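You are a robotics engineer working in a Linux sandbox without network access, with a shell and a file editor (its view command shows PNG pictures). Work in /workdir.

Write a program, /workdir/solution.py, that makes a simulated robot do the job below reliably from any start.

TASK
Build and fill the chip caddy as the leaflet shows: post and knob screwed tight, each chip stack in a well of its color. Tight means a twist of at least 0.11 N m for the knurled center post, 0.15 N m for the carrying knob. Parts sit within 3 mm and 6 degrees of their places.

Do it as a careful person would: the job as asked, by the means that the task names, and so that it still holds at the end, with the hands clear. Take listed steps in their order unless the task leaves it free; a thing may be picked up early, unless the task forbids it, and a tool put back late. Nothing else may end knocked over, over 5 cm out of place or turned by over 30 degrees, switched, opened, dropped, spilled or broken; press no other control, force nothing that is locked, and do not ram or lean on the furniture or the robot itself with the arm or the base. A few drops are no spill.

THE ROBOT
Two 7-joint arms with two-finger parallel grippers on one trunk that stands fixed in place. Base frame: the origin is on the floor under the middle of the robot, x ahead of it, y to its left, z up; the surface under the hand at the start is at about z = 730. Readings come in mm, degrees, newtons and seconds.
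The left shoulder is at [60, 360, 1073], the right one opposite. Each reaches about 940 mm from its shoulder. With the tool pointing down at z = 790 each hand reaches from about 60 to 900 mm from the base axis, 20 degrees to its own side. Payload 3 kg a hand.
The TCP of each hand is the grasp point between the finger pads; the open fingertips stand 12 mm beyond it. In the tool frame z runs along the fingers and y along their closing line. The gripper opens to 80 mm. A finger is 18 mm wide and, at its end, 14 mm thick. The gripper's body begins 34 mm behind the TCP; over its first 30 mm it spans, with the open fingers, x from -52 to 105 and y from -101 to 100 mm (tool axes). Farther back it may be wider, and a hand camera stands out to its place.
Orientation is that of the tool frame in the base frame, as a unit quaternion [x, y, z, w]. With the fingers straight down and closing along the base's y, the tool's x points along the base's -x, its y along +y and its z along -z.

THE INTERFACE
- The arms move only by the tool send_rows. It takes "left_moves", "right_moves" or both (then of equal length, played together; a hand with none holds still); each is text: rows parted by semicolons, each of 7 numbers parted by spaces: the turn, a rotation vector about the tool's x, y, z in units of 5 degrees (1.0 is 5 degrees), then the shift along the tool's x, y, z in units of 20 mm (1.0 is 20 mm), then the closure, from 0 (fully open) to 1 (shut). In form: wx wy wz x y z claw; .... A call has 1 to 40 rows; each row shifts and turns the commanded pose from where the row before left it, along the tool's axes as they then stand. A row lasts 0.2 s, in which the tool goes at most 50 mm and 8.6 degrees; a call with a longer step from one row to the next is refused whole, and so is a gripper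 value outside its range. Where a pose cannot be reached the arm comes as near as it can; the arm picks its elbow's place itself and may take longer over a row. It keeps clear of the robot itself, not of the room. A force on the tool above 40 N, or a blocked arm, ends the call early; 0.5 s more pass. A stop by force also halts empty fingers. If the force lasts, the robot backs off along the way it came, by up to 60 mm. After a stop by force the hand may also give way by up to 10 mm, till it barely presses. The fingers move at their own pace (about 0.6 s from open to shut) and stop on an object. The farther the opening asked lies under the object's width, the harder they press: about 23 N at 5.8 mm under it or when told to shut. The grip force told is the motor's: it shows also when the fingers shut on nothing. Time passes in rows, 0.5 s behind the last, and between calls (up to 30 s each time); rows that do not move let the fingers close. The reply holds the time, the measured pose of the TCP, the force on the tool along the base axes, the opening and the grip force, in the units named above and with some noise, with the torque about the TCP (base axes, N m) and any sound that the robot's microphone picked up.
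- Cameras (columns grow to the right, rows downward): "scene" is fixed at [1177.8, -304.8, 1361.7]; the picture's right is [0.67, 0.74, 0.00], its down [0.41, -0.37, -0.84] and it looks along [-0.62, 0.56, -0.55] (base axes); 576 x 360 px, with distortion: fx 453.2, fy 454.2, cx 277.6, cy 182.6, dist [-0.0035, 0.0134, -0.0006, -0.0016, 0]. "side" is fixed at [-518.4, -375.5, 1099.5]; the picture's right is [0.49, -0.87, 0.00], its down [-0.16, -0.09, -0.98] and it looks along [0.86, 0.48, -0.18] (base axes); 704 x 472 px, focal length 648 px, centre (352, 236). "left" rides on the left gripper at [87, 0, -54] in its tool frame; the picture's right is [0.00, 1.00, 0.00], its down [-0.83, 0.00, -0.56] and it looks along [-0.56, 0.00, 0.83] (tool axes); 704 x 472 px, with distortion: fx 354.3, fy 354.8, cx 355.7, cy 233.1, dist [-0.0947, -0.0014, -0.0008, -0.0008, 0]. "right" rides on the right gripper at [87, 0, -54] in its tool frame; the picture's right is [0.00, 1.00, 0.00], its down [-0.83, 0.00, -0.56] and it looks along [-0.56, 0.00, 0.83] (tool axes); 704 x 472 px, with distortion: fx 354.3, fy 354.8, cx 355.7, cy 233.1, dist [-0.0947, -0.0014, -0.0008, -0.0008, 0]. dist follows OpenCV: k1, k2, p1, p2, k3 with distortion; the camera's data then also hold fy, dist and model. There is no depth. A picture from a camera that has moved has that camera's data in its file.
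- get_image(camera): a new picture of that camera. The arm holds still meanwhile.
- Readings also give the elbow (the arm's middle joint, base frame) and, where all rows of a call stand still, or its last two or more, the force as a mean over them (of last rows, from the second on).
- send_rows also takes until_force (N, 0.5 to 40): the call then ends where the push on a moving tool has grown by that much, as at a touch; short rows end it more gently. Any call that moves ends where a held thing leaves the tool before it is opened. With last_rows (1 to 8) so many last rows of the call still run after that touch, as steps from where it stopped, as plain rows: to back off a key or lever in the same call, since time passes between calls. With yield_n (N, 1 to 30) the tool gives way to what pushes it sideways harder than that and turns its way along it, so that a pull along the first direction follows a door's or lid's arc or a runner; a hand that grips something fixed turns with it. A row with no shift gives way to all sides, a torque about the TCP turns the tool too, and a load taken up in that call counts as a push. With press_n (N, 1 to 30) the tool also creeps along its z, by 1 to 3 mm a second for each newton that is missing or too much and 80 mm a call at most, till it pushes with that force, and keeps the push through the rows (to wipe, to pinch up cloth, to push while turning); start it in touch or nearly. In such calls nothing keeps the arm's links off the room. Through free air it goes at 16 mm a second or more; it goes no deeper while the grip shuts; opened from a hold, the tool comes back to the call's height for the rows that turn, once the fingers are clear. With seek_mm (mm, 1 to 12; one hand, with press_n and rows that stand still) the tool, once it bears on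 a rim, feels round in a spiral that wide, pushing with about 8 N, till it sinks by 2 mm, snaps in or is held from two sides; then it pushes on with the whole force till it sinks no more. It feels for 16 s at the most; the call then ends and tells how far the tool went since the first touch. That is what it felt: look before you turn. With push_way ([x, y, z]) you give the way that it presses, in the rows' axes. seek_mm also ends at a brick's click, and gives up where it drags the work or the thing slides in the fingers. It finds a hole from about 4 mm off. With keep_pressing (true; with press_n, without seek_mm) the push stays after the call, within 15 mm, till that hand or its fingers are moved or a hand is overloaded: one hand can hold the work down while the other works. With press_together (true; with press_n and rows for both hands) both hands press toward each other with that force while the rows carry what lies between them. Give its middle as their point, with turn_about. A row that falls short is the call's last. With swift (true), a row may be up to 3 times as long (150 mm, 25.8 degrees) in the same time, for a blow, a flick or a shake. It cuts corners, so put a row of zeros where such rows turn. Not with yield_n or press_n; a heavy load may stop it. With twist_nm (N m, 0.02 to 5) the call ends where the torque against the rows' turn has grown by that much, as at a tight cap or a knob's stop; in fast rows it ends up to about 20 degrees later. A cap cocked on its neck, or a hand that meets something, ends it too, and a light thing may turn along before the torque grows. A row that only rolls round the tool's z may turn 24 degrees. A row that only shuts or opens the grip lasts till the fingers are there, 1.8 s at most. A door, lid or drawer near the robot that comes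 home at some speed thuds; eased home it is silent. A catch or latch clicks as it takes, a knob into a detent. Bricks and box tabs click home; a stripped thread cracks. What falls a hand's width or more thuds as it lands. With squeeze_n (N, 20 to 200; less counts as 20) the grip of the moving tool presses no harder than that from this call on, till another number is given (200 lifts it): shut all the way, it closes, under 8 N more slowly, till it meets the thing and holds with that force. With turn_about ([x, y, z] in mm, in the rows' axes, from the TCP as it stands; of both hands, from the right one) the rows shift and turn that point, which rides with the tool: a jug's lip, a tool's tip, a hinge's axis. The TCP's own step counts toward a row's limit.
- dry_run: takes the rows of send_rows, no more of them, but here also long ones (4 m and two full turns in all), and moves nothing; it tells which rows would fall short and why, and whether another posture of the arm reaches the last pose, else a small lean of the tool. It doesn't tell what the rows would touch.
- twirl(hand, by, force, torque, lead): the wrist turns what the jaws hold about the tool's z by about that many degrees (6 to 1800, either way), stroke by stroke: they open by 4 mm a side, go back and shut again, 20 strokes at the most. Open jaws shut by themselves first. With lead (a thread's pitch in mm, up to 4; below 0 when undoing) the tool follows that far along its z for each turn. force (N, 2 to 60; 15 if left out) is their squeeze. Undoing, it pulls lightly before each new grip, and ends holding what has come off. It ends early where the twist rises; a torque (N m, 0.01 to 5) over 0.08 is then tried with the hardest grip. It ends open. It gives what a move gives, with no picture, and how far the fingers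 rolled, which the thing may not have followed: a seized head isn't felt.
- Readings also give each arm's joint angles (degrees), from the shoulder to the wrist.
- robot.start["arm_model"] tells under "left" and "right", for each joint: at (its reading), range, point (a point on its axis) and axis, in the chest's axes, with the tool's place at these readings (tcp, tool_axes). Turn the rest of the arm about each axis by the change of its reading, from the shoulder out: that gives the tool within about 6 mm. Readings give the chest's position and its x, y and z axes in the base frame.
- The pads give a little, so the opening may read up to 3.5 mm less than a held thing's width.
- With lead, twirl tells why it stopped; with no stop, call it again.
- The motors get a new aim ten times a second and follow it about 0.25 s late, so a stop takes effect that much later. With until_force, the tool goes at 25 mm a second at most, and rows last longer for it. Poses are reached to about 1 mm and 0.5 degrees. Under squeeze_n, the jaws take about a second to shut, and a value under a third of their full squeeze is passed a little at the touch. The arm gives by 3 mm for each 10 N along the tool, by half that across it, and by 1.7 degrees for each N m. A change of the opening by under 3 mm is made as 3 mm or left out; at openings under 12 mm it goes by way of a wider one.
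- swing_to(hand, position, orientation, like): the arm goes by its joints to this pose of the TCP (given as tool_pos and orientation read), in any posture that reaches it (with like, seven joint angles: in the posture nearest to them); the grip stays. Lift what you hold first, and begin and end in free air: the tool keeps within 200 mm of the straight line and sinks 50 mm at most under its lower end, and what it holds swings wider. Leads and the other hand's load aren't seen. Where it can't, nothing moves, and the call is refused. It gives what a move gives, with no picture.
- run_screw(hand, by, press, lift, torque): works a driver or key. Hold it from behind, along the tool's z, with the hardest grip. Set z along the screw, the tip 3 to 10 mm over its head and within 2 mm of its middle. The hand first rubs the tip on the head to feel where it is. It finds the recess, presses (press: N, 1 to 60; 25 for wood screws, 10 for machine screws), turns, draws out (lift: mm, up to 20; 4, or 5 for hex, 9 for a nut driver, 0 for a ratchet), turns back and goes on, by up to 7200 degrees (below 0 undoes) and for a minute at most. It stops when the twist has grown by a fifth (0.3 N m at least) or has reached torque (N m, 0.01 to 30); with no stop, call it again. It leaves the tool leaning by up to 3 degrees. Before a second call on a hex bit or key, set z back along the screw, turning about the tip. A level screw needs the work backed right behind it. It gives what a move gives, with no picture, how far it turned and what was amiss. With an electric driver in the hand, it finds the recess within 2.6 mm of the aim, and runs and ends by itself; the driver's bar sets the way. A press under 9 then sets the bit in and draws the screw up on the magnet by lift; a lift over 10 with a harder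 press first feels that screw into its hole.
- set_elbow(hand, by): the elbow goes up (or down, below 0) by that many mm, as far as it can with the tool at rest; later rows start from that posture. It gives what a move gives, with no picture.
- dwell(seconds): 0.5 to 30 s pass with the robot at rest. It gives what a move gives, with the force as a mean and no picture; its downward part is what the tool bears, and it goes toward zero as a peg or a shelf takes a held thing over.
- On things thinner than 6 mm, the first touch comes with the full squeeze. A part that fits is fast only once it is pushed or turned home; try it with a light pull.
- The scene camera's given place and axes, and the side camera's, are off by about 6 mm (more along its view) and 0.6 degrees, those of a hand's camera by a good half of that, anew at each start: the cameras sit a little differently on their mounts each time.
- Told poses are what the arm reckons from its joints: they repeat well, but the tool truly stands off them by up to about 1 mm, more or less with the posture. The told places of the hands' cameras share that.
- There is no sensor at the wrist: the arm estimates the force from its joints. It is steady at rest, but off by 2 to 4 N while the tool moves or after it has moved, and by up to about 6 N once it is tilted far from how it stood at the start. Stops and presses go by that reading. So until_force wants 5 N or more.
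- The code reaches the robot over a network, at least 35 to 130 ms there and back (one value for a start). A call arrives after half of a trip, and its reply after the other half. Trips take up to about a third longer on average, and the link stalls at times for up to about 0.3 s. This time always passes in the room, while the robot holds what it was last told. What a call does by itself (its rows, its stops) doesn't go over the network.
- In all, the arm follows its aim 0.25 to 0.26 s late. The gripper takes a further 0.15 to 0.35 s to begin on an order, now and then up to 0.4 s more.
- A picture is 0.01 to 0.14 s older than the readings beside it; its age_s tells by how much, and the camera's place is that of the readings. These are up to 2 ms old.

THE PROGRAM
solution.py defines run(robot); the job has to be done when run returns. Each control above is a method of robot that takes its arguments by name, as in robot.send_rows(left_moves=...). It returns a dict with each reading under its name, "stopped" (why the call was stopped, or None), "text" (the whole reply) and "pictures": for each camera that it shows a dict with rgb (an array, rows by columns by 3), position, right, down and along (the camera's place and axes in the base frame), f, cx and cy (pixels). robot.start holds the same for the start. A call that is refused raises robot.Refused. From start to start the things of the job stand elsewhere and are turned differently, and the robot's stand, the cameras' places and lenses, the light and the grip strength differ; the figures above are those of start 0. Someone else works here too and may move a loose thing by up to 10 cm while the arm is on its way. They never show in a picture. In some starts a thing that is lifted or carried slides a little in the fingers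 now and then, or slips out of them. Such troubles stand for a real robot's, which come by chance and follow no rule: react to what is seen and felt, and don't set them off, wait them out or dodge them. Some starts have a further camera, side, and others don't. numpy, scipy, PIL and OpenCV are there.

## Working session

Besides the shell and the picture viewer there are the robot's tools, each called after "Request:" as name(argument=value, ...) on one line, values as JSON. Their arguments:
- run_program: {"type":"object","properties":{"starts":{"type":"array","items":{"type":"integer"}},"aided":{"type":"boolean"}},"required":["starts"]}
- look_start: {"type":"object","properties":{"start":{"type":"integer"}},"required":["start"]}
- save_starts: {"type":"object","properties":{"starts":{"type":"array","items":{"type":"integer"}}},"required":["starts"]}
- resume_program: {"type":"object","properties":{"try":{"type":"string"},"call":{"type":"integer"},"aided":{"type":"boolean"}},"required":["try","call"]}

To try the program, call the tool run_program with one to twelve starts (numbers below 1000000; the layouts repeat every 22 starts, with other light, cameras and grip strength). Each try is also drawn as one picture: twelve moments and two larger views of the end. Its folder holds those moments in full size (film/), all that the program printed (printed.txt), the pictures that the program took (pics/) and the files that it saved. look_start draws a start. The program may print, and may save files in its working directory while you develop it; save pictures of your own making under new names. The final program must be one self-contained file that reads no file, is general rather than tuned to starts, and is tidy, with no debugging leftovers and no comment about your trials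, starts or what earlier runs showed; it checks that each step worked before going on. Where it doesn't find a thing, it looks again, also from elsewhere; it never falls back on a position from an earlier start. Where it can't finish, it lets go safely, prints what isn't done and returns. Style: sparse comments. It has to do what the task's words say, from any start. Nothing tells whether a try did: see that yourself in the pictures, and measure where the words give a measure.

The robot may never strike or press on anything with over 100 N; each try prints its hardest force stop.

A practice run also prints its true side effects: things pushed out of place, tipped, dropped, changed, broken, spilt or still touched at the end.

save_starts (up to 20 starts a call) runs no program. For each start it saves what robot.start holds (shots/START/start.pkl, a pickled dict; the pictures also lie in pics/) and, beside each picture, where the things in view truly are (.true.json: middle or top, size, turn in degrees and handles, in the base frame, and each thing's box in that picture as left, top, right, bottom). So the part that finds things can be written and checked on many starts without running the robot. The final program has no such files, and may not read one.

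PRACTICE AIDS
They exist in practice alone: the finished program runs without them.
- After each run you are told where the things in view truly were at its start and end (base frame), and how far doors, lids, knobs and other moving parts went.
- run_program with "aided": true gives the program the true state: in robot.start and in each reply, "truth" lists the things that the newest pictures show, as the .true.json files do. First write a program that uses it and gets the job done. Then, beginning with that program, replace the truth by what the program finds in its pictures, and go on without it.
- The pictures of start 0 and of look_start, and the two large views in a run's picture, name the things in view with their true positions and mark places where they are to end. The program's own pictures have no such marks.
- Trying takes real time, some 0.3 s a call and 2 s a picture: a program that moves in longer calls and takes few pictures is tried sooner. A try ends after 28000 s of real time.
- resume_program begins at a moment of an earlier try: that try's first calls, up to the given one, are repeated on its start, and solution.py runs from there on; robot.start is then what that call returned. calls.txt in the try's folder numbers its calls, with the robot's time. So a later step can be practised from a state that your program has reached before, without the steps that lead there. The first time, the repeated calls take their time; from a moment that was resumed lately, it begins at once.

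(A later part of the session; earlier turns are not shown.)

```bash
cd /workdir; cat src/00_head.py src/10_shapes.py src/20_view.py src/25_fit.py
```

```text
"""Builds and fills the chip caddy: post, pillars, guide plate, decks, chip stacks, knob.

Lengths are in mm and angles in degrees; poses are 4x4 matrices in the robot's base frame.
"""
import itertools
from collections import namedtuple
from contextlib import suppress
from functools import cached_property, lru_cache, partial

import cv2
import numpy as np
from scipy.ndimage import gaussian_filter
from scipy.optimize import linear_sum_assignment
from scipy.spatial import cKDTree
from scipy.spatial.transform import Rotation

X, Y, UP = np.eye(3)
TABLE = np.array([[200.0, -300.0], [1040.0, 560.0]])  # corners of the area that is searched
TABLE_HEIGHT = 730.0


class Trouble(Exception):
    """A step did not work out as planned."""


class Refusal(Trouble):
    """A move could not be begun; nothing was disturbed."""


# ---------------------------------------------------------------- geometry

def unit(v):
    v = np.asarray(v, float)
    return v / np.maximum(np.linalg.norm(v, axis=-1, keepdims=True), 1e-12)


def rotation(vector):
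    return Rotation.from_rotvec(vector, degrees=True).as_matrix()


def rotation_vector(R):
    return Rotation.from_matrix(R).as_rotvec(degrees=True)


def turn(axis, angle):
    return rotation(np.multiply.outer(angle, axis))


def pose(R=np.eye(3), p=(0, 0, 0)):
    R, p = np.asarray(R, float), np.asarray(p, float)
    T = np.zeros(np.broadcast_shapes(R.shape[:-2], p.shape[:-1]) + (4, 4))
    T[..., :3, :3], T[..., :3, 3], T[..., 3, 3] = R, p, 1
    return T


def inverse(T):
    R = np.swapaxes(T[..., :3, :3], -1, -2)
    return pose(R, -(R @ T[..., :3, 3:])[..., 0])


def carry(T, points):
    return points @ np.swapaxes(T[..., :3, :3], -1, -2) + T[..., None, :3, 3]


def moved(T, shift):
    return pose(T[..., :3, :3], T[..., :3, 3] + shift)


def apart(A, B):
    """The distance and the angle between two poses."""
    return np.array([np.linalg.norm(A[:3, 3] - B[:3, 3]), np.linalg.norm(rotation_vector(A[:3, :3].T @ B[:3, :3]))])


def angle(a, b):
    return np.degrees(np.arccos(np.clip(np.sum(unit(a) * unit(b), -1), -1, 1)))


def angle_about(axis, a, b):
    return np.degrees(np.arctan2(np.cross(a, b) @ axis, np.sum(a * b, -1) - (a @ axis) * (b @ axis)))


def along(z, x=None):
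    """A rotation with the given z axis and its x axis near the given direction."""
    z = unit(z)
    if x is None:
        x = np.where(np.abs(z[..., 2:]) > 0.8, X, UP)
    y = unit(np.cross(z, x))
    return np.stack([np.cross(y, z), y, np.broadcast_to(z, y.shape)], -1)


def between(A, B, share):
    swing = rotation_vector(A[:3, :3].T @ B[:3, :3])
    return pose(A[:3, :3] @ turn(swing, share), A[:3, 3] + np.multiply.outer(share, B[:3, 3] - A[:3, 3]))


def grid(*axes):
    return np.stack(np.meshgrid(*axes, indexing="ij"), -1).reshape(-1, len(axes)).astype(float)


def span(low, high, step):
    return np.linspace(low, high, int(np.ceil(abs(high - low) / step)) + 1)


def circle(count, phase=0.0):
    a = np.radians(phase + np.arange(count) * 360 / count)
    return np.stack([np.cos(a), np.sin(a), 0 * a], -1)


DOWN = np.diag([-1.0, 1.0, -1.0])
# ---------------------------------------------------------------- shapes of the parts

def rod(radius, low, high, at=(0, 0)):
    return [at[0], at[1], low, high, radius, 0]


def block(half_x, half_y, low, high, at=(0, 0)):
    return [at[0], at[1], low, high, half_x, half_y]


def crossings(solids, origin, rays):
    """Where rays enter and leave the side walls, and the end planes, of upright rods and blocks."""
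    x, y, low, high, half_x, half_y = solids.T
    dx, dy, dz = np.where(np.abs(rays) < 1e-9, 1e-9, rays).T[..., None]
    x, y = x - origin[0], y - origin[1]
    a, b = dx * dx + dy * dy, x * dx + y * dy
    root = np.sqrt(np.maximum(b * b - a * (x * x + y * y - half_x * half_x), 0))
    enter, leave = (b - root) / a, (b + root) / a
    if half_y.any():
        wide, deep = half_x / np.abs(dx), half_y / np.abs(dy)
        enter = np.where(half_y > 0, np.maximum(x / dx - wide, y / dy - deep), enter)
        leave = np.where(half_y > 0, np.minimum(x / dx + wide, y / dy + deep), leave)
    bottom, top = (low - origin[2]) / dz, (high - origin[2]) / dz
    return enter, leave, np.minimum(bottom, top), np.maximum(bottom, top)


def rims(solid, step):
    """Points on the sharp edges of a solid, with the edges' directions."""
    x, y, low, high, half_x, half_y = solid
    if not half_y:
        ring = circle(int(np.clip(6.3 * half_x / step, 16, 120)))
        return [np.c_[ring * half_x + (x, y, z), np.cross(UP, ring)] for z in (low, high)]
    half, lines = np.array([half_x, half_y, (high - low) / 2]), []
    for k, way in enumerate(np.eye(3)):
        points = grid(*[span(1.5 - h, h - 1.5, step) if i == k else (-h, h) for i, h in enumerate(half)])
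        lines.append(np.c_[points + (x, y, (low + high) / 2), np.tile(way, (len(points), 1))])
    return lines


def filling(solid, step):
    """Points all through a solid, its faces included."""
    x, y, low, high, half_x, half_y = solid
    if half_y:
        flat = grid(span(-half_x, half_x, step), span(-half_y, half_y, step), [0])
    else:
        flat = np.concatenate([r * circle(int(6.3 * r / step) + 1) for r in span(0, half_x, step)])
    return np.concatenate([flat + (x, y, z) for z in span(low, high, step)])


class Shape:
    """A union of upright rods and blocks, less some holes; z is the part's own axis."""

    def __init__(self, solids, holes=(), step=3.0):
        self.solids, self.holes, self.step = np.array(solids, float), np.array(holes, float), step
        self.edges = np.concatenate([edge for solid in (*solids, *holes) for edge in rims(solid, step)])
        self.low, self.high = self.solids[:, 2].min(), self.solids[:, 3].max()
        self.middle = UP * (self.low + self.high) / 2
        self.reversal = pose(turn(X, 180), 2 * self.middle)
        self.radius = np.hypot(*self.edges[:, :2].T).max()
        self.size = np.linalg.norm(self.edges[:, :3] - self.middle, axis=1).max()

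    @cached_property
    def body(self):
        """Points close together on and near the surface."""
        points = np.concatenate([filling(solid, 1.4) for solid in self.solids])
        return points[self.distance(points).min(1) > -1]

    @cached_property
    def core(self):
        """Points spread through the inside."""
        points = np.concatenate([filling(solid, 3.5) for solid in self.solids])
        return points[self.distance(points).min(1) < -1]

    def distance(self, points):
        """How far each point lies outside each solid; below zero within it."""
        x, y, low, high, half_x, half_y = self.solids.T
        x, y, z = np.abs(points[..., :1] - x), np.abs(points[..., 1:2] - y), points[..., 2:]
        aside = np.where(half_y > 0, np.maximum(x - half_x, y - half_y), np.hypot(x, y) - half_x)
        return np.maximum(aside, np.maximum(low - z, z - high))

    def hit(self, origin, rays):
        """How far along each ray the shape is met."""
        enter, leave, first, last = crossings(self.solids, origin, rays)
        enter = np.maximum(enter, first)
        reach = np.where((enter < np.minimum(leave, last)) & (enter > 0), enter, np.inf).min(1)
        if len(self.holes):
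            enter, leave, first, last = crossings(self.holes, origin, rays)
            reach[((enter < first) & (last < leave) & (reach[:, None] > first - 1e-6)).any(1)] = np.inf
        return reach

    def outline(self, eye):
        """Points of the silhouette as seen from the eye, and the directions that lead out of it."""
        edges = [self.edges]
        for x, y, low, high, radius, _ in self.solids[self.solids[:, 5] == 0]:
            toward = np.arctan2(eye[1] - y, eye[0] - x)
            aside = np.arccos(radius / max(np.hypot(eye[0] - x, eye[1] - y), radius))
            for a in (toward - aside, toward + aside):
                limb = grid([x + radius * np.cos(a)], [y + radius * np.sin(a)],
                            span(low + 0.7, high - 0.7, self.step * 0.7))
                edges.append(np.c_[limb, np.tile(UP, (len(limb), 1))])
        points, tangents = np.hsplit(np.concatenate(edges), 2)
        across = unit(np.cross(points - eye, tangents))
        ahead, behind = (np.isfinite(self.hit(eye, points - eye + side * across)) for side in (0.2, -0.2))
        return points[ahead != behind], np.where(behind[:, None], across, -across)[ahead != behind]


WELLS = list(zip(["white", "red", "green", "blue"] * 2, 78 * circle(8)))
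SOCKETS = 95 * circle(4, 22.5)
POCKETS = 29.7 * circle(2, 90)
MAT, BASE_HEIGHT, WELL_DEPTH, POCKET_DEPTH, SOCKET_DEPTH, PLATE_LEVEL = 9.0, 20.0, 8.4, 8.4, 6.2, 36.8

BASE = Shape([rod(108, -BASE_HEIGHT, 0), rod(3.7, 0, 13)],
             [rod(20.4, -WELL_DEPTH, 0, at) for _, at in WELLS], step=4)
PLATE = Shape([rod(107.5, 0, 5), rod(11, 5, 24)],
              [rod(20.7, 0, 5, at) for _, at in WELLS] + [rod(4.5, 0, 5, at) for at in SOCKETS]
              + [block(30.5, 10.2, 0, 5, at) for at in POCKETS], step=5)
POST = Shape([rod(11.7, 0, 34.5), rod(3.8, 34.5, 69)], step=2)
PILLAR = Shape([rod(3.75, 0, 8), rod(6.75, 8, 43), rod(3.75, 43, 51)], step=1.6)
KNOB = Shape([rod(10.7, 0, 13), rod(7.5, 13, 41), rod(14, 42.5, 46), rod(18.7, 46, 61), rod(13, 61, 64)], step=2)
STACK = Shape([rod(19.5, 0, 83)])
DECK = Shape([block(29, 9, 0, 89)])

# Sections of a finger along the tool's z: z, half width, inner and outer face from the half opening.
FINGER = [(12, 9, 0, 14), (-5, 9, 0, 14), (-5.1, 9, 7, 14), (-23, 11, 10, 25), (-36, 14, 4, 30)]
PAD, PAD_MIDDLE = 8.5, 3.5  # half the size of a finger's pad, and its place along the tool


class Part:
    """A part of the caddy, where it was last seen; its seat is its pose on the base, once it is there."""

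    def __init__(self, name, place, seat=None):
        self.name, self.place, self.seat = name, place, seat
        self.shape, self.materials = KINDS[name][:2]
        self.quality, self.dropped = 0.0, False

    @property
    def centre(self):
        return carry(self.place, self.shape.middle[None])[0]

    @property
    def tilt(self):
        return angle(self.place[:3, 2], UP)

    @property
    def lowest(self):
        return carry(self.place, self.shape.edges[:, :3])[:, 2].min()

    @property
    def body(self):
        return carry(self.place, self.shape.body)

    @property
    def reversible(self):
        return self.shape in (PILLAR, STACK, DECK)

    def put_upright(self):
        """Names the lower end of a part whose ends are alike its foot."""
        if self.reversible and self.tilt > 140:
            self.place = self.place @ self.shape.reversal

    def offset(self, place):
        """How far the part's middle is from where it would be at this place, and by what angle it is turned."""
        own, other = self.place[:3, :3], place[:3, :3]
        swing = angle(own[:, 2], other[:, 2])
        if self.shape in (DECK, PLATE):
            swing = max(swing, 90 - abs(90 - angle(own[:, 0], other[:, 0])))
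        return np.array([np.linalg.norm(self.centre - carry(place, self.shape.middle[None])[0]), swing])

    def distance(self, points):
        return self.shape.distance(carry(inverse(self.place), points)).min(-1)

    def overlaps(self, other):
        return np.mean(other.distance(carry(self.place, self.shape.core)) < 0) > 0.15


# Shape, the material of each of its solids, and how many there are.
KINDS = {"base": (BASE, ["wood", "brass"], 1), "plate": (PLATE, ["black"] * 2, 1),
         **{f"{colour} stack": (STACK, [colour], 2) for colour in ("red", "green", "blue", "white")},
         "deck": (DECK, ["purple"], 2), "knob": (KNOB, ["brass"] * 2 + ["wood"] * 3, 1),
         "post": (POST, ["brass"] * 2, 1), "pillar": (PILLAR, ["brass"] * 3, 4)}
# ---------------------------------------------------------------- pictures

def ramp(value, zero, one):
    return np.clip((value - zero) / (one - zero), 0, 1)


def disc(radius):
    x, y = np.ogrid[-int(radius):int(radius) + 1, -int(radius):int(radius) + 1]
    return (np.hypot(x, y) <= radius + 0.3).astype(np.uint8)


def camera_pose(picture):
    axes = np.array([picture["right"], picture["down"], picture["along"]]).T
    return pose(Rotation.from_matrix(axes).as_matrix(), picture["position"])


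class View:
    """One picture of a hand camera, with the place it was taken from."""

    def __init__(self, picture, arm):
        self.arm, self.opening = arm, arm.opening
        self.rgb = np.ascontiguousarray(picture["rgb"], np.uint8)
        self.told = camera_pose(picture)
        self.tool = self.told @ inverse(arm.camera)
        self.focal = np.array([picture["f"], picture.get("fy", picture["f"])])
        self.centre = np.array([picture["cx"], picture["cy"]])
        self.lens = np.array(picture.get("dist", np.zeros(5)), float)
        self.mask_fingers()

    @cached_property
    def smooth(self):
        return cv2.GaussianBlur(self.rgb.astype(np.float32), (0, 0), 0.6)

    @cached_property
    def materials(self):
        """For each material, how much each pixel looks like it, from 0 to 255."""
        light = np.log(self.smooth * (180 / self.arm.white).astype(np.float32) + 10)
        level, red, blue = light.mean(2), light[..., 0] - light[..., 1], light[..., 2] - light[..., 1]
        hue, strength = np.degrees(np.arctan2(blue, red)), np.hypot(red, blue)

        def tinted(middle, width, least):
            off = np.abs((hue - middle + 180) % 360 - 180)
            return ramp(off, 1.3 * width, 0.8 * width) * ramp(strength, 0.75 * least, 1.25 * least)

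        def blur(image, size):
            return cv2.GaussianBlur(image, (0, 0), size)

        def closed(image, size):
            return cv2.morphologyEx(image, cv2.MORPH_CLOSE, disc(size))

        def opened(image, size):
            return cv2.morphologyEx(image, cv2.MORPH_OPEN, disc(size))

        spotted = ramp(opened(closed(np.abs(blur(level, 0.5) - blur(level, 2)), 3), 5), 0.012, 0.03)
        neutral = ramp(np.hypot(blur(red, 1) + 0.03, blur(blue, 1) - 0.03), 0.17, 0.12)
        maps = {"brass": tinted(-74, 16, 0.44), "wood": tinted(-38, 17, 0.18) * ramp(level, 5.1, 4.8),
                "black": ramp(level, 4.85, 4.6) * ramp(strength, 0.2, 0.13),
                "purple": closed(opened(tinted(78, 18, 0.1), 1) * ramp(level, 4.3, 4.6), 5),
                "red": closed(tinted(0, 16, 0.18), 5) * closed(spotted, 12),
                "green": closed(tinted(-143, 22, 0.15), 5),
                "blue": closed(tinted(115, 15, 0.22), 5),
                "white": opened(closed(neutral * np.maximum(spotted * ramp(blur(level, 2), 4.5, 4.8),
                                                            ramp(level, 5.4, 5.55)), 2), 5),
                "mat": tinted(-69, 15, 0.13) * ramp(strength, 0.42, 0.34) * ramp(level, 4.3, 4.6),
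                "table": tinted(155, 30, 0.055) * ramp(strength, 0.2, 0.16) * ramp(level, 4.3, 4.6)}
        return {material: np.rint(255 * share).astype(np.uint8) for material, share in maps.items()}

    def shows(self, material, points):
        return sample(self.materials[material], self.project(points)) / 255

    def mask_fingers(self):
        """Marks the pixels that show the room."""
        mask = np.zeros(self.rgb.shape[:2], np.float32)
        mask[5:-12, 5:-5] = 1
        for side in (1, -1):
            for upper, lower in zip(FINGER, FINGER[1:]):
                corners = [(x, side * (self.opening / 2 + y), z) for z, half, inner, outer in (upper, lower)
                           for x in (-half, half) for y in (inner, outer)]
                cv2.fillConvexPoly(mask, self.hull(carry(self.tool, np.array(corners))), 0)
        self.open = cv2.erode(mask, np.ones((7, 7)))

    @property
    def place(self):
        return self.told @ self.arm.mount

    @property
    def eye(self):
        return self.place[:3, 3]

    def project(self, points):
        place = self.place
        q = (points - place[:3, 3]) @ place[:3, :3]
        depth = np.maximum(q[..., 2], 1e-3)
        x, y = np.clip(q[..., 0] / depth, -1.5, 1.5), np.clip(q[..., 1] / depth, -1.0, 1.0)
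        k1, k2, p1, p2, k3 = self.lens
        r = x * x + y * y
        bulge = 1 + r * (k1 + r * (k2 + r * k3)) + 2 * (p1 * y + p2 * x)
        return np.stack([x * bulge + p2 * r, y * bulge + p1 * r], -1) * self.focal + self.centre

    def hull(self, points):
        return cv2.convexHull(np.rint(self.project(points)).astype(np.int32))
# ---------------------------------------------------------------- fitting shapes to pictures

def sample(image, pixels, outside=0):
    flat = np.reshape(pixels, (-1, 1, 2)) if np.ndim(pixels) != 3 else pixels
    found = cv2.remap(image, flat.astype(np.float32), None, cv2.INTER_LINEAR, borderValue=outside)
    return found.reshape(np.shape(pixels)[:-1] + image.shape[2:])


def likeness(colours, inside, outside):
    """For each colour, how much more it is found among the inside samples than the outside ones."""
    light = np.log(colours + 10)
    features = np.stack([light.mean(-1) * 5 - 11, (light[..., 0] - light[..., 1]) * 12 + 12,
                         (light[..., 2] - light[..., 1]) * 12 + 12])
    bins = np.ravel_multi_index(tuple(features.astype(int)), (18, 26, 26), mode="clip")
    ours, theirs = (gaussian_filter(np.bincount(bins[:, chosen].ravel(), minlength=18 * 26 * 26)
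                                    .reshape(18, 26, 26) / chosen.sum(), 0.6).ravel()[bins]
                    for chosen in (inside, outside))
    return (ours + 0.01) / (ours + theirs + 0.02)


def unhidden(view, points, others, size):
    """Which points of a part of this size the view shows, with the other parts in the way."""
    eye, seen = view.eye, sample(view.open, view.project(points)) > 0.99
    sight = unit(points.mean(0) - eye)
    for other in others:
        offset = other.centre - eye
        if np.linalg.norm(offset - (offset @ sight) * sight) < other.shape.size + size:
            back = inverse(other.place)
            seen &= other.shape.hit(carry(back, eye[None])[0], (points - eye) @ back[:3, :3].T) > 0.995
    return seen


def trace(view, shape, place, others, reach):
    """Finds the shape's border in a picture, within reach of where it is expected."""
    points, outward = shape.outline(carry(inverse(place), view.eye[None])[0])
    world = carry(place, points)
    pixels = view.project(world)
    seen = np.flatnonzero(unhidden(view, world, others, shape.size))
    seen = seen[np.unique(pixels[seen] // 1.5, axis=0, return_index=True)[1]]
    if len(seen) < 12:
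        return None
    points, pixels = points[seen], pixels[seen]
    normals = view.project(world[seen] + 0.2 * outward[seen] @ place[:3, :3].T) - pixels
    scale = np.median(np.linalg.norm(normals, axis=1)) / 0.2
    normals = unit(normals)

    step = max(reach * scale, 1.8) / 8
    offsets = np.arange(-16, 17) * step
    colours = sample(view.smooth, pixels[:, None] + normals[:, None] * offsets[:, None])
    depth = min(16 * step, 1.5 * shape.radius * scale)
    total = np.cumsum(likeness(colours, (offsets < -2 * step) & (offsets >= -max(depth, 4 * step)),
                               offsets > 2 * step), 1)
    at = np.arange(8, 25)
    fall = (total[:, at - 1] - total[:, at - 8] - total[:, at + 7] + total[:, at]) / 7
    slope = np.linalg.norm(colours[:, at + 1] - colours[:, at - 1], axis=2)
    slope /= slope.max(1, keepdims=True) + 4 * step
    merit = (np.maximum(fall, 0) + 0.08) * slope * np.exp(-0.5 * ((at - 16) / 10) ** 2)
    best = np.arange(len(points)), merit.argmax(1)
    found = pixels + normals * offsets[at][best[1], None]
    return view, points, found, normals, np.clip(fall[best] * 2.5, 0, 1) * slope[best], scale


def fit(shape, start, views, spread, others=(), reaches=(4, 2.5, 1.5, 1, 1), frame=None, arm=None):
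    """Refines a shape's pose from its outline; tells the pose and what share of the outline agrees.

    The spread (three shifts and three turns, about its middle or in the frame) says how far the start may be off.
    With an arm given, the mount of its camera is refined too.
    """
    frame = pose(p=carry(start, shape.middle[None])[0]) if frame is None else frame
    mount = arm.mount if arm else None
    spread = np.r_[0.3, spread, [4, 4, 4, 0.5, 0.5, 0.5] if arm else []]

    def arrange(x):
        if arm:
            arm.mount = mount @ pose(rotation(x[10:13]), x[7:10])
        return frame @ pose(rotation(x[4:7]), x[1:4]) @ inverse(frame) @ start

    def misses(x):
        place = arrange(x)
        return np.concatenate([np.sum((view.project(carry(place, points)) - found) * normals, 1) + x[0]
                               for view, points, found, normals, _, _ in traces])

    x = np.zeros(len(spread))
    for reach in reaches:
        place = arrange(x)
        traces = [t for t in (trace(view, shape, place, others, reach) for view in views) if t]
        if not traces:
            return arrange(x * 0), 0.0
        trust = np.concatenate([t[4] for t in traces])
        scale = np.concatenate([np.full(len(t[4]), t[5]) for t in traces])
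        miss = misses(x)
        slopes = np.stack([(misses(x + 0.01 * nudge) - miss) / 0.01 for nudge in np.eye(len(x))], 1)
        change = np.zeros(len(x))
        for share in (1, 0.5, 0.25):
            blur = np.maximum(share * reach * scale, 0.6)
            weights = 0.5 * trust / (1 + ((miss + slopes @ change) / blur) ** 2)
            change = np.linalg.solve(slopes.T * weights @ slopes + np.diag(spread ** -2.0),
                                     -slopes.T * weights @ miss - x / spread ** 2)
        x += change
    close = np.abs(misses(x)) < np.maximum(1.2, 0.6 * scale)
    return arrange(x), float(np.mean(trust * close))
```

```bash
cd /workdir; cat src/30_linkage.py src/40_arm.py src/50_find.py
```

```text
# ---------------------------------------------------------------- arm kinematics

def two_turns(first, second, start, end):
    """Both pairs of turns about two crossed axes that bring start to end."""
    a, b = end @ first, start @ second
    rest = np.sum(start * start, -1) - a * a - b * b
    height = np.sqrt(np.where(rest > 0, rest, np.nan))
    middle = np.outer(a, first) + np.outer(b, second)
    for sign in (1, -1):
        via = middle + sign * np.outer(height, unit(np.cross(first, second)))
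        yield angle_about(first, via, end), angle_about(second, start, via)


class Linkage:
    """Forward and inverse kinematics of one arm."""

    def __init__(self, model, chest):
        self.rest = np.array(model["at"])
        self.low, self.high = np.array(model["range"]).T
        self.point = carry(chest, np.array(model["point"]))
        self.axis = unit(np.array(model["axis"]) @ chest[:3, :3].T)
        self.home = chest @ pose(np.array(model["tool_axes"]).T, model["tcp"])
        self.shoulder = self.point[0]

    def joint(self, k, change):
        cross = np.cross(np.eye(3), self.axis[k])
        rate = pose(cross, -cross @ self.point[k]) - pose(np.zeros((3, 3)))
        change = np.radians(np.nan_to_num(change))[:, None, None]
        return np.eye(4) + np.sin(change) * rate + (1 - np.cos(change)) * (rate @ rate)

    def forward(self, joints):
        """Tool poses, and points along the forearm and the wrist, from the elbow on."""
        T, places = np.eye(4), []
        for k in range(7):
            T = T @ self.joint(k, joints[:, k] - self.rest[k])
            if k in (3, 5):
                places.append(carry(T, self.point[k:k + 1])[:, 0])
        tool = T @ self.home
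        elbow, wrist = places
        forearm = [elbow + share * (wrist - elbow) for share in (0, 0.4, 0.7, 0.85, 1)]
        return tool, np.stack(forearm + [tool[:, :3, 3] - back * tool[:, :3, 2] for back in (150, 210, 250)], 1)

    def postures(self, tools, step=6.0):
        """Joint angles in range that reach the tool poses, over steps of the last joint, and the pose of each."""
        turns = np.arange(self.low[6], self.high[6], step) - self.rest[6]
        M = (tools @ inverse(self.home))[:, None] @ self.joint(6, -turns)
        shoulder, elbow, wrist = self.point[[0, 3, 5]]
        upper, fore = shoulder - elbow, wrist - elbow
        reach = np.linalg.norm(carry(M, wrist[None])[..., 0, :] - shoulder, axis=-1)
        cosine = (upper @ upper + fore @ fore - reach ** 2) / (2 * np.linalg.norm(upper) * np.linalg.norm(fore))
        which, column = np.nonzero(np.abs(cosine) < 1)
        last, M = turns[column], M[which, column]
        bend = angle_about(self.axis[3], fore, upper) - np.degrees(np.arccos(cosine[which, column]))
        start = carry(inverse(M), shoulder[None])[:, 0] - wrist
        end = carry(self.joint(3, -bend), shoulder[None])[:, 0] - wrist
        found = []
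        for twist, nod in two_turns(self.axis[4], self.axis[5], start, end):
            R = (M @ self.joint(5, -nod) @ self.joint(4, -twist) @ self.joint(3, -bend))[:, :3, :3]
            spine = np.tile(self.axis[2], (len(R), 1))
            for pan, lift in two_turns(self.axis[0], self.axis[1], spine, R @ self.axis[2]):
                left = (self.joint(1, -lift) @ self.joint(0, -pan))[:, :3, :3] @ R
                roll = angle_about(self.axis[2], self.axis[3], left @ self.axis[3])
                found.append(np.stack([pan, lift, roll, bend, twist, nod, last], 1))
        joints = self.low + (np.concatenate(found) + self.rest - self.low) % 360
        good = (joints <= self.high).all(1)
        return joints[good], np.tile(which, 4)[good]
# ---------------------------------------------------------------- arm control

# The joints are kept between these angles: the elbow stays bent and the wrist does not flip over.
EASY_JOINTS = np.array([[-140, -180, -140, 20, -140, -8, -360], [140, 180, 140, 168, 140, 180, 360]])


class Arm:
    """One arm with its gripper and camera; the readings are shared by both arms."""

    def __init__(self, robot, side, readings):
        self.robot, self.side, self.readings = robot, side, readings
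        chest = pose(np.array(readings["chest axes"]).T, readings["chest position"])
        self.linkage = Linkage(readings["arm_model"][side], chest)
        self.camera = inverse(self.pose) @ camera_pose(readings["pictures"][side])
        self.mount, self.white = np.eye(4), None
        self.claw, self.load, self.grasp, self.origin = 0.0, None, None, None

    def reading(self, name):
        return self.readings[f"{self.side}_{name}"]

    @property
    def pose(self):
        return pose(Rotation.from_quat(self.reading("orientation")).as_matrix(), self.reading("tool_pos"))

    @property
    def joints(self):
        return np.array(self.reading("joint angles"))

    @property
    def opening(self):
        return self.reading("grip_width")

    def postures(self, tools, room=None, near=None, step=4.0):
        """For each tool pose the best joint angles, or those that the arm drifts to from near ones, and their cost."""
        linkage = self.linkage
        joints, which = linkage.postures(tools, step)
        spare = np.minimum(joints - linkage.low, linkage.high - joints)
        margin = 7 if near is None else 2
        usable = ((spare > margin) & (joints > EASY_JOINTS[0] + margin) & (joints < EASY_JOINTS[1] - margin)).all(1)
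        joints, which, spare = joints[usable], which[usable], spare[usable]
        links = linkage.forward(joints)[1]
        elbow = (links[:, 0] - linkage.shoulder) * (1, np.sign(linkage.shoulder[1]), 1)
        change = np.abs(joints - np.broadcast_to(self.joints if near is None else near, (len(tools), 7))[which]).max(1)
        cost = (np.sum(ramp(spare, 35, 7) ** 2, 1) * 1.5 + ramp(joints[:, 3], 68, 27) ** 3 * 6
                + ramp(joints[:, 5], 25, 0) + ramp(joints[:, 3], 148, 162) * 2 + ramp(elbow[:, 2], 260, -60) * 2
                + ramp(elbow[:, 1], 40, 200) * 2 + ramp(elbow[:, 1], -160, -300) * 2
                + change / (300 if near is None else 12))
        blocked = np.where(room.admits(links, 62 if near is None else 52), 0, np.inf) if room else 0
        order = np.lexsort((cost + blocked if near is None else cost, which))
        reached, first = np.unique(which[order], return_index=True)
        best, costs = np.zeros((len(tools), 7)), np.full(len(tools), np.inf)
        best[reached], costs[reached] = joints[order[first]], (cost + blocked)[order[first]]
        return best, costs

    def call(self, control, **arguments):
        try:
            reply = getattr(self.robot, control)(**arguments)
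        except self.robot.Refused as reason:
            raise Refusal(f"{control} was refused: {reason}")
        self.readings.update(reply)
        if self.load:
            self.load.place = self.pose @ inverse(self.grasp)
            if self.opening < 3 or self.reading("grip_force") < 3:
                lost, self.load = self.load, None
                lost.dropped = True
                raise Trouble(f"the {lost.name} slipped out of the hand")
        return reply.get("stopped")

    def send(self, rows, **options):
        """Plays the rows; tells why they were stopped, if they were."""
        for first in range(0, len(rows), 40):
            text = ";".join(" ".join(f"{v:.5f}" for v in (*row, self.claw)) for row in rows[first:first + 40])
            stopped = self.call("send_rows", **{f"{self.side}_moves": text}, **options)
            if stopped:
                return stopped
        return None

    def move(self, goal, step=30.0, gently=0.0, **options):
        """Goes straight to the goal, over the last so many mm in short rows."""
        start = self.pose
        distance, swing = apart(start, goal)
        slow = min(gently / max(distance, 1e-6), 1)
        shares = np.unique(np.r_[span(0, 1 - slow, 1 / max(distance / step, swing / 6, 1)),
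                                 span(1 - slow, 1, 1 / max(distance / 1.6, swing / 6, 1))])
        path = between(start, goal, shares)
        steps = inverse(path[:-1]) @ path[1:]
        return self.send(np.c_[rotation_vector(steps[:, :3, :3]) / 5, steps[:, :3, 3] / 20], **options)

    def go(self, goal, within=4.0, step=30.0):
        """Goes through free air to the goal, and makes up for what the joints lag behind."""
        for _ in range(2):
            stopped = self.move(goal, step)
            if stopped or apart(self.pose, goal)[0] < within:
                break
        if stopped or np.any(apart(self.pose, goal) > (4, 3)):
            raise Trouble(f"the {self.side} hand did not get where it was sent")

    def feel(self, goal, enough, gently=12.0, short=np.inf):
        """Goes toward the goal till it is near enough, or stops no nearer than before; tells how far short it is."""
        for _ in range(5):
            self.move(goal, 5, gently, until_force=6)
            before, short = short, apart(self.pose, goal)[0]
            if short < enough or before - short < 0.55:
                break
        return short

    def rise(self, by, step=12.0):
        self.go(moved(self.pose, by * UP), step=step)

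    def touch_down(self, tool, start, enough, last=np.inf):
        """Comes down on a pose from so high above it till something bears; tells how high above it that is."""
        climb = tool[2, 3] + start - self.pose[2, 3]
        if climb > 2.5:
            self.rise(climb)
        self.go(moved(tool, start * UP), within=0.9)
        return self.feel(moved(tool, -10 * UP), enough + 10, np.inf, last + 10) - 10

    def hold(self, rows=1, **options):
        return self.send(np.zeros((rows, 6)), **options)

    def open_to(self, width, **options):
        self.claw, self.load = float(np.clip(1 - width / 80, 0, 1)), None
        if abs(self.opening - width) > 1:
            self.hold(**options)

    def roll(self, by, step, spare=35, **options):
        """Turns about the tool's axis, as far as that keeps the wrist so many degrees from its end."""
        linkage = self.linkage
        end = linkage.high if by * linkage.axis[6] @ linkage.home[:3, 2] > 0 else linkage.low
        size = np.clip(abs(end[6] - self.joints[6]) - spare, 0, abs(by))
        count = int(size / step) + 1
        return self.send(np.tile((0, 0, np.sign(by) * size / count / 5, 0, 0, 0), (count, 1)), **options)

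    def screw(self, tool, floor, least, press):
        """Turns what stands between the fingers, following it down to a height, till it bears a twist; tells that."""
        width, firm = self.opening, 0
        for _ in range(26):
            self.go(tool, within=1)
            self.roll(-250, 23)
            # A light grip slips before the thread comes to harm; the push keeps the base from turning along.
            self.open_to(0, squeeze_n=int(np.clip(19 + 3 * firm, 22, 34)))
            start = self.pose
            seated = self.roll(240, 15.1, press_n=8, twist_nm=0.15)
            if seated:
                self.roll(20, 2.1, 12, press_n=press)
            height = max(tool[2, 3] + self.pose[2, 3] - start[2, 3] + 0.25, floor)
            tool, twist = moved(self.pose, (height - self.pose[2, 3]) * UP), self.reading("torque")[2]
            self.open_to(width, squeeze_n=200)
            twist -= self.reading("torque")[2]
            self.send(np.array([(0, 0, 0, 0, 0, -3.2 / 20)]))
            firm += bool(seated) and twist > 0.1
            if seated and twist > least + 0.05 * (firm < 2):
                return twist
        return 0.0

    def swing(self, goal, joints):
        """Goes by the joints; tells whether the robot found a way."""
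        try:
            stopped = self.call("swing_to", hand=self.side, position=goal[:3, 3].tolist(), like=joints.tolist(),
                                orientation=Rotation.from_matrix(goal[:3, :3]).as_quat().tolist())
        except Refusal:
            return False
        if stopped:
            raise Trouble(f"the {self.side} arm was stopped on its way")
        return True

    def picture(self):
        self.call("get_image", camera=self.side)
        return View(self.readings["pictures"][self.side], self)

    def aimed(self, eye, target, heading):
        """The tool pose that puts the camera at the eye, with the fingers toward the heading."""
        R = along(np.subtract(target, eye), np.cross(heading, np.subtract(target, eye)))
        return pose(R, eye) @ inverse(self.camera)
# ---------------------------------------------------------------- finding the parts

def plane(xs, ys, z):
    return grid(xs, ys, [z]).reshape(len(xs), len(ys), 3)


def share_of(views, points, materials, known=()):
    """In what share of the views each point looks like each material, where no known part may hide it."""
    total = np.zeros((len(materials),) + points.shape[:-1], np.float32)
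    count = total + 0.4
    for view in views:
        pixels = np.array([view.project(row) for row in points], np.float32)
        free = view.open.copy()
        for part in known:
            cv2.fillConvexPoly(free, view.hull(carry(part.place, part.shape.edges[:, :3])), 0)
        for k, material in enumerate(materials):
            shown = view.materials[material] * view.open / 255
            total[k] += sample(shown, pixels)
            count[k] += sample(np.maximum(shown, free), pixels)
    total /= count
    return total, count


def spot_base(views, z):
    """A rough pose of the base, from the ring of colours in its wells."""
    xs, ys = (np.arange(*ends, 3.0) for ends in TABLE.T)
    total, count = 0, 0.3
    for view in views:
        pixels = view.project(plane(xs, ys, z - 4))
        light, seen = np.log(sample(view.smooth, pixels) + 10), sample(view.open, pixels)[..., None]
        total, count = total + seen * (light - light.mean(-1, keepdims=True)), count + seen
    tints = dict(zip(("red", "green", "blue"), cv2.split(cv2.blur(total / count, (8, 8)))))
    best = (-np.inf, None)
    for R in turn(UP, np.arange(-90, 90, 4.0)):
        shown = [np.roll(tints[colour], -np.rint(R @ at / 3).astype(int)[:2], (0, 1))
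                 for colour, at in WELLS if colour != "white"]
        merit = np.minimum(shown, 0.45).mean(0) + np.min(shown, 0)
        i, j = np.unravel_index(merit.argmax(), merit.shape)
        if merit[i, j] > best[0]:
            best = merit[i, j], pose(R, (xs[i], ys[j], z))
    return best[1]


def spot_plate(views, z):
    """A rough pose of the guide plate, from its black face and the holes in it."""
    xs, ys = (np.arange(*ends, 3.0) for ends in TABLE.T)
    black = share_of(views, plane(xs, ys, z + 4), ["black"])[0][0]
    near = grid(np.arange(-120, 121, 3), np.arange(-120, 121, 3), [2])
    best = (-np.inf, None)
    for R in turn(UP, np.arange(-90, 90, 3.0)):
        solid = np.isfinite(PLATE.hit(1e5 * UP, near @ R - 1e5 * UP))
        rest = ~solid & (np.hypot(*near[:, :2].T) < 120)
        merit = cv2.filter2D(black, -1, (solid / solid.sum() - rest / rest.sum()).reshape(81, 81))
        i, j = np.unravel_index(merit.argmax(), merit.shape)
        if merit[i, j] > best[0]:
            best = merit[i, j], pose(R, (xs[i], ys[j], z))
    return best[1]


def white_of(views, base):
    """The colour that a camera gives to the base's white wells."""
    floors = [at + 7 * circle(8) - WELL_DEPTH * UP for colour, at in WELLS if colour == "white"]
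    pixels = [view.project(carry(base, np.concatenate(floors))) for view in views]
    return np.median(np.concatenate([sample(view.smooth, p)[sample(view.open, p) > 0.99]
                                     for view, p in zip(views, pixels)]), 0)


def colouring(part, views, others):
    """What share of the part's place shows the part's materials."""
    shown, others = [], [other for other in others if other is not part]
    for solid, material in zip(part.shape.solids, part.materials):
        core = solid - np.r_[0, 0, -1, 1, 1.5, 1.5 * (solid[5] > 0)]
        points = carry(part.place, filling(core, 2 * part.shape.step))
        for view in views:
            seen = unhidden(view, points, others, part.shape.size)
            shown.append(view.shows(material, points)[seen])
    return np.concatenate(shown).sum() / (sum(map(len, shown)) + 20)


def overflow(part, views, others):
    """What share of the surroundings of the part's outline shows its materials too, as on a larger thing."""
    shown = []
    for view in views:
        points, outward = part.shape.outline(carry(inverse(part.place), view.eye[None])[0])
        points = carry(part.place, points + 4 * outward)
        alike = [view.shows(material, points) for material in part.materials]
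        shown.append(np.max(alike, 0)[unhidden(view, points, others, part.shape.size)])
    return np.concatenate(shown).sum() / (sum(map(len, shown)) + 20)


def is_shown(part, views, others):
    """Whether the part's last fit is borne out, by its outline alone or with its colours."""
    return part.quality > 0.72 or part.quality > 0.42 and part.quality * colouring(part, views, others) > 0.2


def sightings(part, views, others):
    """What share of the part each view shows."""
    points, others = carry(part.place, part.shape.edges[::5, :3]), [other for other in others if other is not part]
    return np.array([unhidden(view, points, others, part.shape.size).mean() for view in views])


def refine(part, views, others, ground, doubt):
    """Fits a resting part anew to the nearest views that show it."""
    others = [other for other in others if other is not part]
    worth = sightings(part, views, others) / [np.linalg.norm(view.eye - part.centre) for view in views]
    views = [views[k] for k in np.argsort(worth)[::-1][:10] if worth[k] > 0]
    swing = doubt * 60 / part.shape.size
    reaches = [r for r in (9, 6, 4, 4, 2.5, 2.5) if r <= 1.5 * doubt] + [1.5, 1, 1]
    part.place, part.quality = fit(part.shape, part.place, views, [doubt] * 3 + [swing] * 3, others, reaches)

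    # What stands is plumb and has its foot on the mat or the table; a frame may hide a deck's foot.
    part.put_upright()
    level = ground + MAT * (part.lowest > ground + MAT / 2)
    if part.tilt < 4 and abs(part.place[2, 3] - level) < (12 if part.name == "deck" else 3):
        plumb = pose(along(UP, part.place[:3, 0]), (*part.centre[:2], level))
        part.place, part.quality = fit(part.shape, plumb, views, [doubt, doubt, 0.05, 0.01, 0.01, swing], others,
                                       (2.5, 1.5, 1))
    elif -3 < part.lowest - level < 1.5:
        if abs(part.tilt - 90) < 2.5 and part.shape is not KNOB:
            R = along(part.place[:3, 2] * (1, 1, 0), part.place[:3, 0])
            part.place = pose(R, part.centre - R @ part.shape.middle)
        part.place = moved(part.place, (level - part.lowest) * UP)


def refine_held(part, view, others, proof):
    """Fits a held part anew. It may have slid down or swung about the pads, if there is enough proof of that."""
    closing = view.tool[:3, 1]
    pads = pose(along(closing, UP), carry(view.tool, PAD_MIDDLE * UP[None])[0])

    def trial(slide, swing, spread, reaches):
        start = pads @ pose(turn(UP, swing), -slide * X) @ inverse(pads) @ part.place
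        place, quality = fit(part.shape, start, [view], spread, others, reaches, pads)
        outline = carry(place, part.shape.outline(carry(inverse(place), view.eye[None])[0])[0])
        pixels = view.project(outline)[unhidden(view, outline, others, part.shape.size)]
        change = inverse(pads) @ place @ inverse(part.place) @ pads
        rise, aside = change[:2, 3]
        oddness = 0.5 * (aside ** 2 + max(rise, 0) ** 2) + 0.05 * abs(rise) + 0.2 * apart(change, np.eye(4))[1]
        return (quality - 0.5) * len(np.unique(pixels // 8, axis=0)) - proof * oddness, quality, place

    best = trial(0, 0, [1.5, 0.4, 0.4, 0.5, 0.5, 0.7], (2.5, 1.5, 1, 0.7))
    if best[1] < 0.9:
        slipped = max((trial(slide, swing, [4, 0.5, 0.4, 0.5, 0.5, 3], (6, 4, 2.5, 1.5, 1, 0.7))
                       for slide, swing in itertools.product((2, 9, 17), (0, -14, 14))), key=lambda found: found[0])
        if slipped[0] > max(best[0], 0) + 4 * proof:
            best = slipped
    evidence, part.quality, place = best
    if evidence > 2:
        part.place = place


class Finder:
    """Looks for small parts in a box of space, by the materials that the views agree on."""

    CELL = 3.5

    def __init__(self, views, box, ground, known, names):
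        self.views, self.ground, self.known = views, ground, known
        axes = [np.arange(*ends, self.CELL) for ends in (*box.T, (ground - 4, ground + 118))]
        self.points = grid(*axes).reshape(*map(len, axes), 3).astype(np.float32)
        self.materials = sorted({material for name in names for material in KINDS[name][1]})
        tall = [part for part in known if part.shape.size < 100]
        shares = share_of(views, self.points.reshape(len(axes[0]), -1, 3), self.materials, tall)[0]
        self.votes = np.square(shares, out=shares).reshape(-1, *self.points.shape[:3])
        self.random = np.random.default_rng(len(views) + len(known))
        for part in known:
            self.clear(part)

    def cells(self, points):
        index = np.rint((points - self.points[0, 0, 0]) / self.CELL).astype(int)
        return tuple(np.moveaxis(np.clip(index, 0, np.array(self.points.shape[:3]) - 1), -1, 0))

    def clear(self, part):
        box = tuple(slice(a, b + 1) for a, b in self.cells(part.centre + np.outer((-1, 1), [part.shape.size + 8] * 3)))
        points = self.points[box]
        self.votes[(slice(None), *box)] *= part.distance(points.reshape(-1, 3)).reshape(points.shape[:3]) > 2.5

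    def seeds(self, name, count):
        shape, materials, _ = KINDS[name]
        field = gaussian_filter(self.votes[self.materials.index(materials[0])], shape.solids[0, 4] / 2 / self.CELL)
        field = field[:, :, self.points[0, 0, :, 2] < self.ground + 30 + shape.high / 2].max(2)
        for _ in range(count):
            i, j = np.unravel_index(field.argmax(), field.shape)
            if field[i, j] < 0.06:
                return
            yield self.points[i, j, 0]
            cv2.circle(field, (int(j), int(i)), int((shape.radius + 10) / self.CELL), 0, -1)

    def guess(self, name, seed):
        """The resting pose near the seed that best fills the votes and leaves few around it."""
        shape, materials, _ = KINDS[name]
        random = self.random
        probes = random.uniform(-1, 1, (6000, 3)) * (np.array([shape.radius, shape.radius, shape.high / 2]) + 8)
        gaps = shape.distance(probes + shape.middle)
        inner, outer = np.flatnonzero(gaps.min(1) < -1.5)[:70], np.flatnonzero(np.abs(gaps.min(1) - 6) < 2)[:70]
        chosen = np.r_[inner, outer]
        layers = np.array([self.materials.index(m) for m in materials])[gaps[chosen].argmin(1)]
        weights = np.r_[np.full(len(inner), 1 / len(inner)), np.full(len(outer), -0.8 / len(outer))]
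        corners = shape.edges[::4, :3] - shape.middle

        # Heading, tilt, x, y, how far above the table the part's lowest point is, and its turn about its own axis.
        count, tilts = 1000, [0, 0, 0, 20, 45, 70, 90, 90, 90, 100] + [125, 180, 180] * (shape is KNOB)
        trials = np.c_[random.uniform(0, 360, count), random.choice(tilts, count),
                       seed[:2] + random.normal(0, shape.size / 3.5, (count, 2)),
                       random.choice([0, MAT, MAT, MAT + 5, MAT + BASE_HEIGHT], count),
                       random.choice([0, 0, 0, 0, 90], count)]
        for scatter in (1, 0.7, 0.5, 0.35, 0.25, 0):
            R = turn(UP, trials[:, 0]) @ turn(X, trials[:, 1]) @ turn(UP, trials[:, 5])
            centres = np.c_[trials[:, 2:4], self.ground + np.clip(trials[:, 4], 0, 36) - (R[:, 2] @ corners.T).min(1)]
            merit = self.votes[(layers, *self.cells(carry(pose(R, centres), probes[chosen])))] @ weights
            merit -= 0.004 * np.maximum(trials[:, 4] - MAT, 0)
            order = np.argsort(-merit)[:30]
            trials = np.repeat(trials[order], 12, 0)
            trials += scatter * random.normal(0, (14, 10, 5, 5, 3, 0), trials.shape) * (random.random(trials.shape) < 0.6)
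        best = order[0]
        return merit[best], pose(R[best], centres[best] - R[best] @ shape.middle)

    def settle(self, part):
        """The best fit near a guess. A part fits fairly well when slid or turned a little, the post even end for end."""
        refine(part, self.views, self.known, self.ground, 4)
        nudges = [(0, 0)] + [(0, -11), (0, 11)] * int(part.tilt > 45) + [(-16, 0), (16, 0)] * (part.shape is DECK)
        changes = [pose(turn(UP, spin), slide * UP) for spin, slide in nudges if 0.3 < part.quality < 0.62]
        changes += [pose(turn(X, 180), POST.solids[0, 3] * UP)] * (part.shape is POST)
        rivals = [Part(part.name, part.place @ change) for change in changes]
        for rival in rivals:
            refine(rival, self.views, self.known, self.ground, 4)
        return max([part] + rivals, key=lambda found: found.quality * (found.lowest > self.ground - 5))

    def find(self, name, count, least):
        """Adds the best few parts of this name to the known ones, if their outlines agree well enough."""
        guesses = sorted((self.guess(name, seed) for seed in self.seeds(name, 3 * count + 8)), key=lambda g: -g[0])
        tried, fitted = [], []
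        for merit, place in guesses:
            part = Part(name, place)
            if merit < 0.08 or len(fitted) >= count and len(tried) >= count + 2:
                break
            if any(np.linalg.norm(part.centre - c) < 6 for c in tried) or any(part.overlaps(f[1]) for f in fitted):
                continue
            tried.append(part.centre)
            part = self.settle(part)
            evidence = part, self.views, self.known
            merit = part.quality * (colouring(*evidence) - overflow(*evidence)) * ramp(sightings(*evidence).sum(), 1, 3)
            if part.quality > least and merit > 0.5 * least and part.lowest > self.ground - 5:
                fitted.append((merit, part))
        for _, part in sorted(fitted, key=lambda f: -f[0]):
            if count and not any(part.overlaps(other) for other in self.known):
                self.known.append(part)
                self.clear(part)
                count -= 1
```

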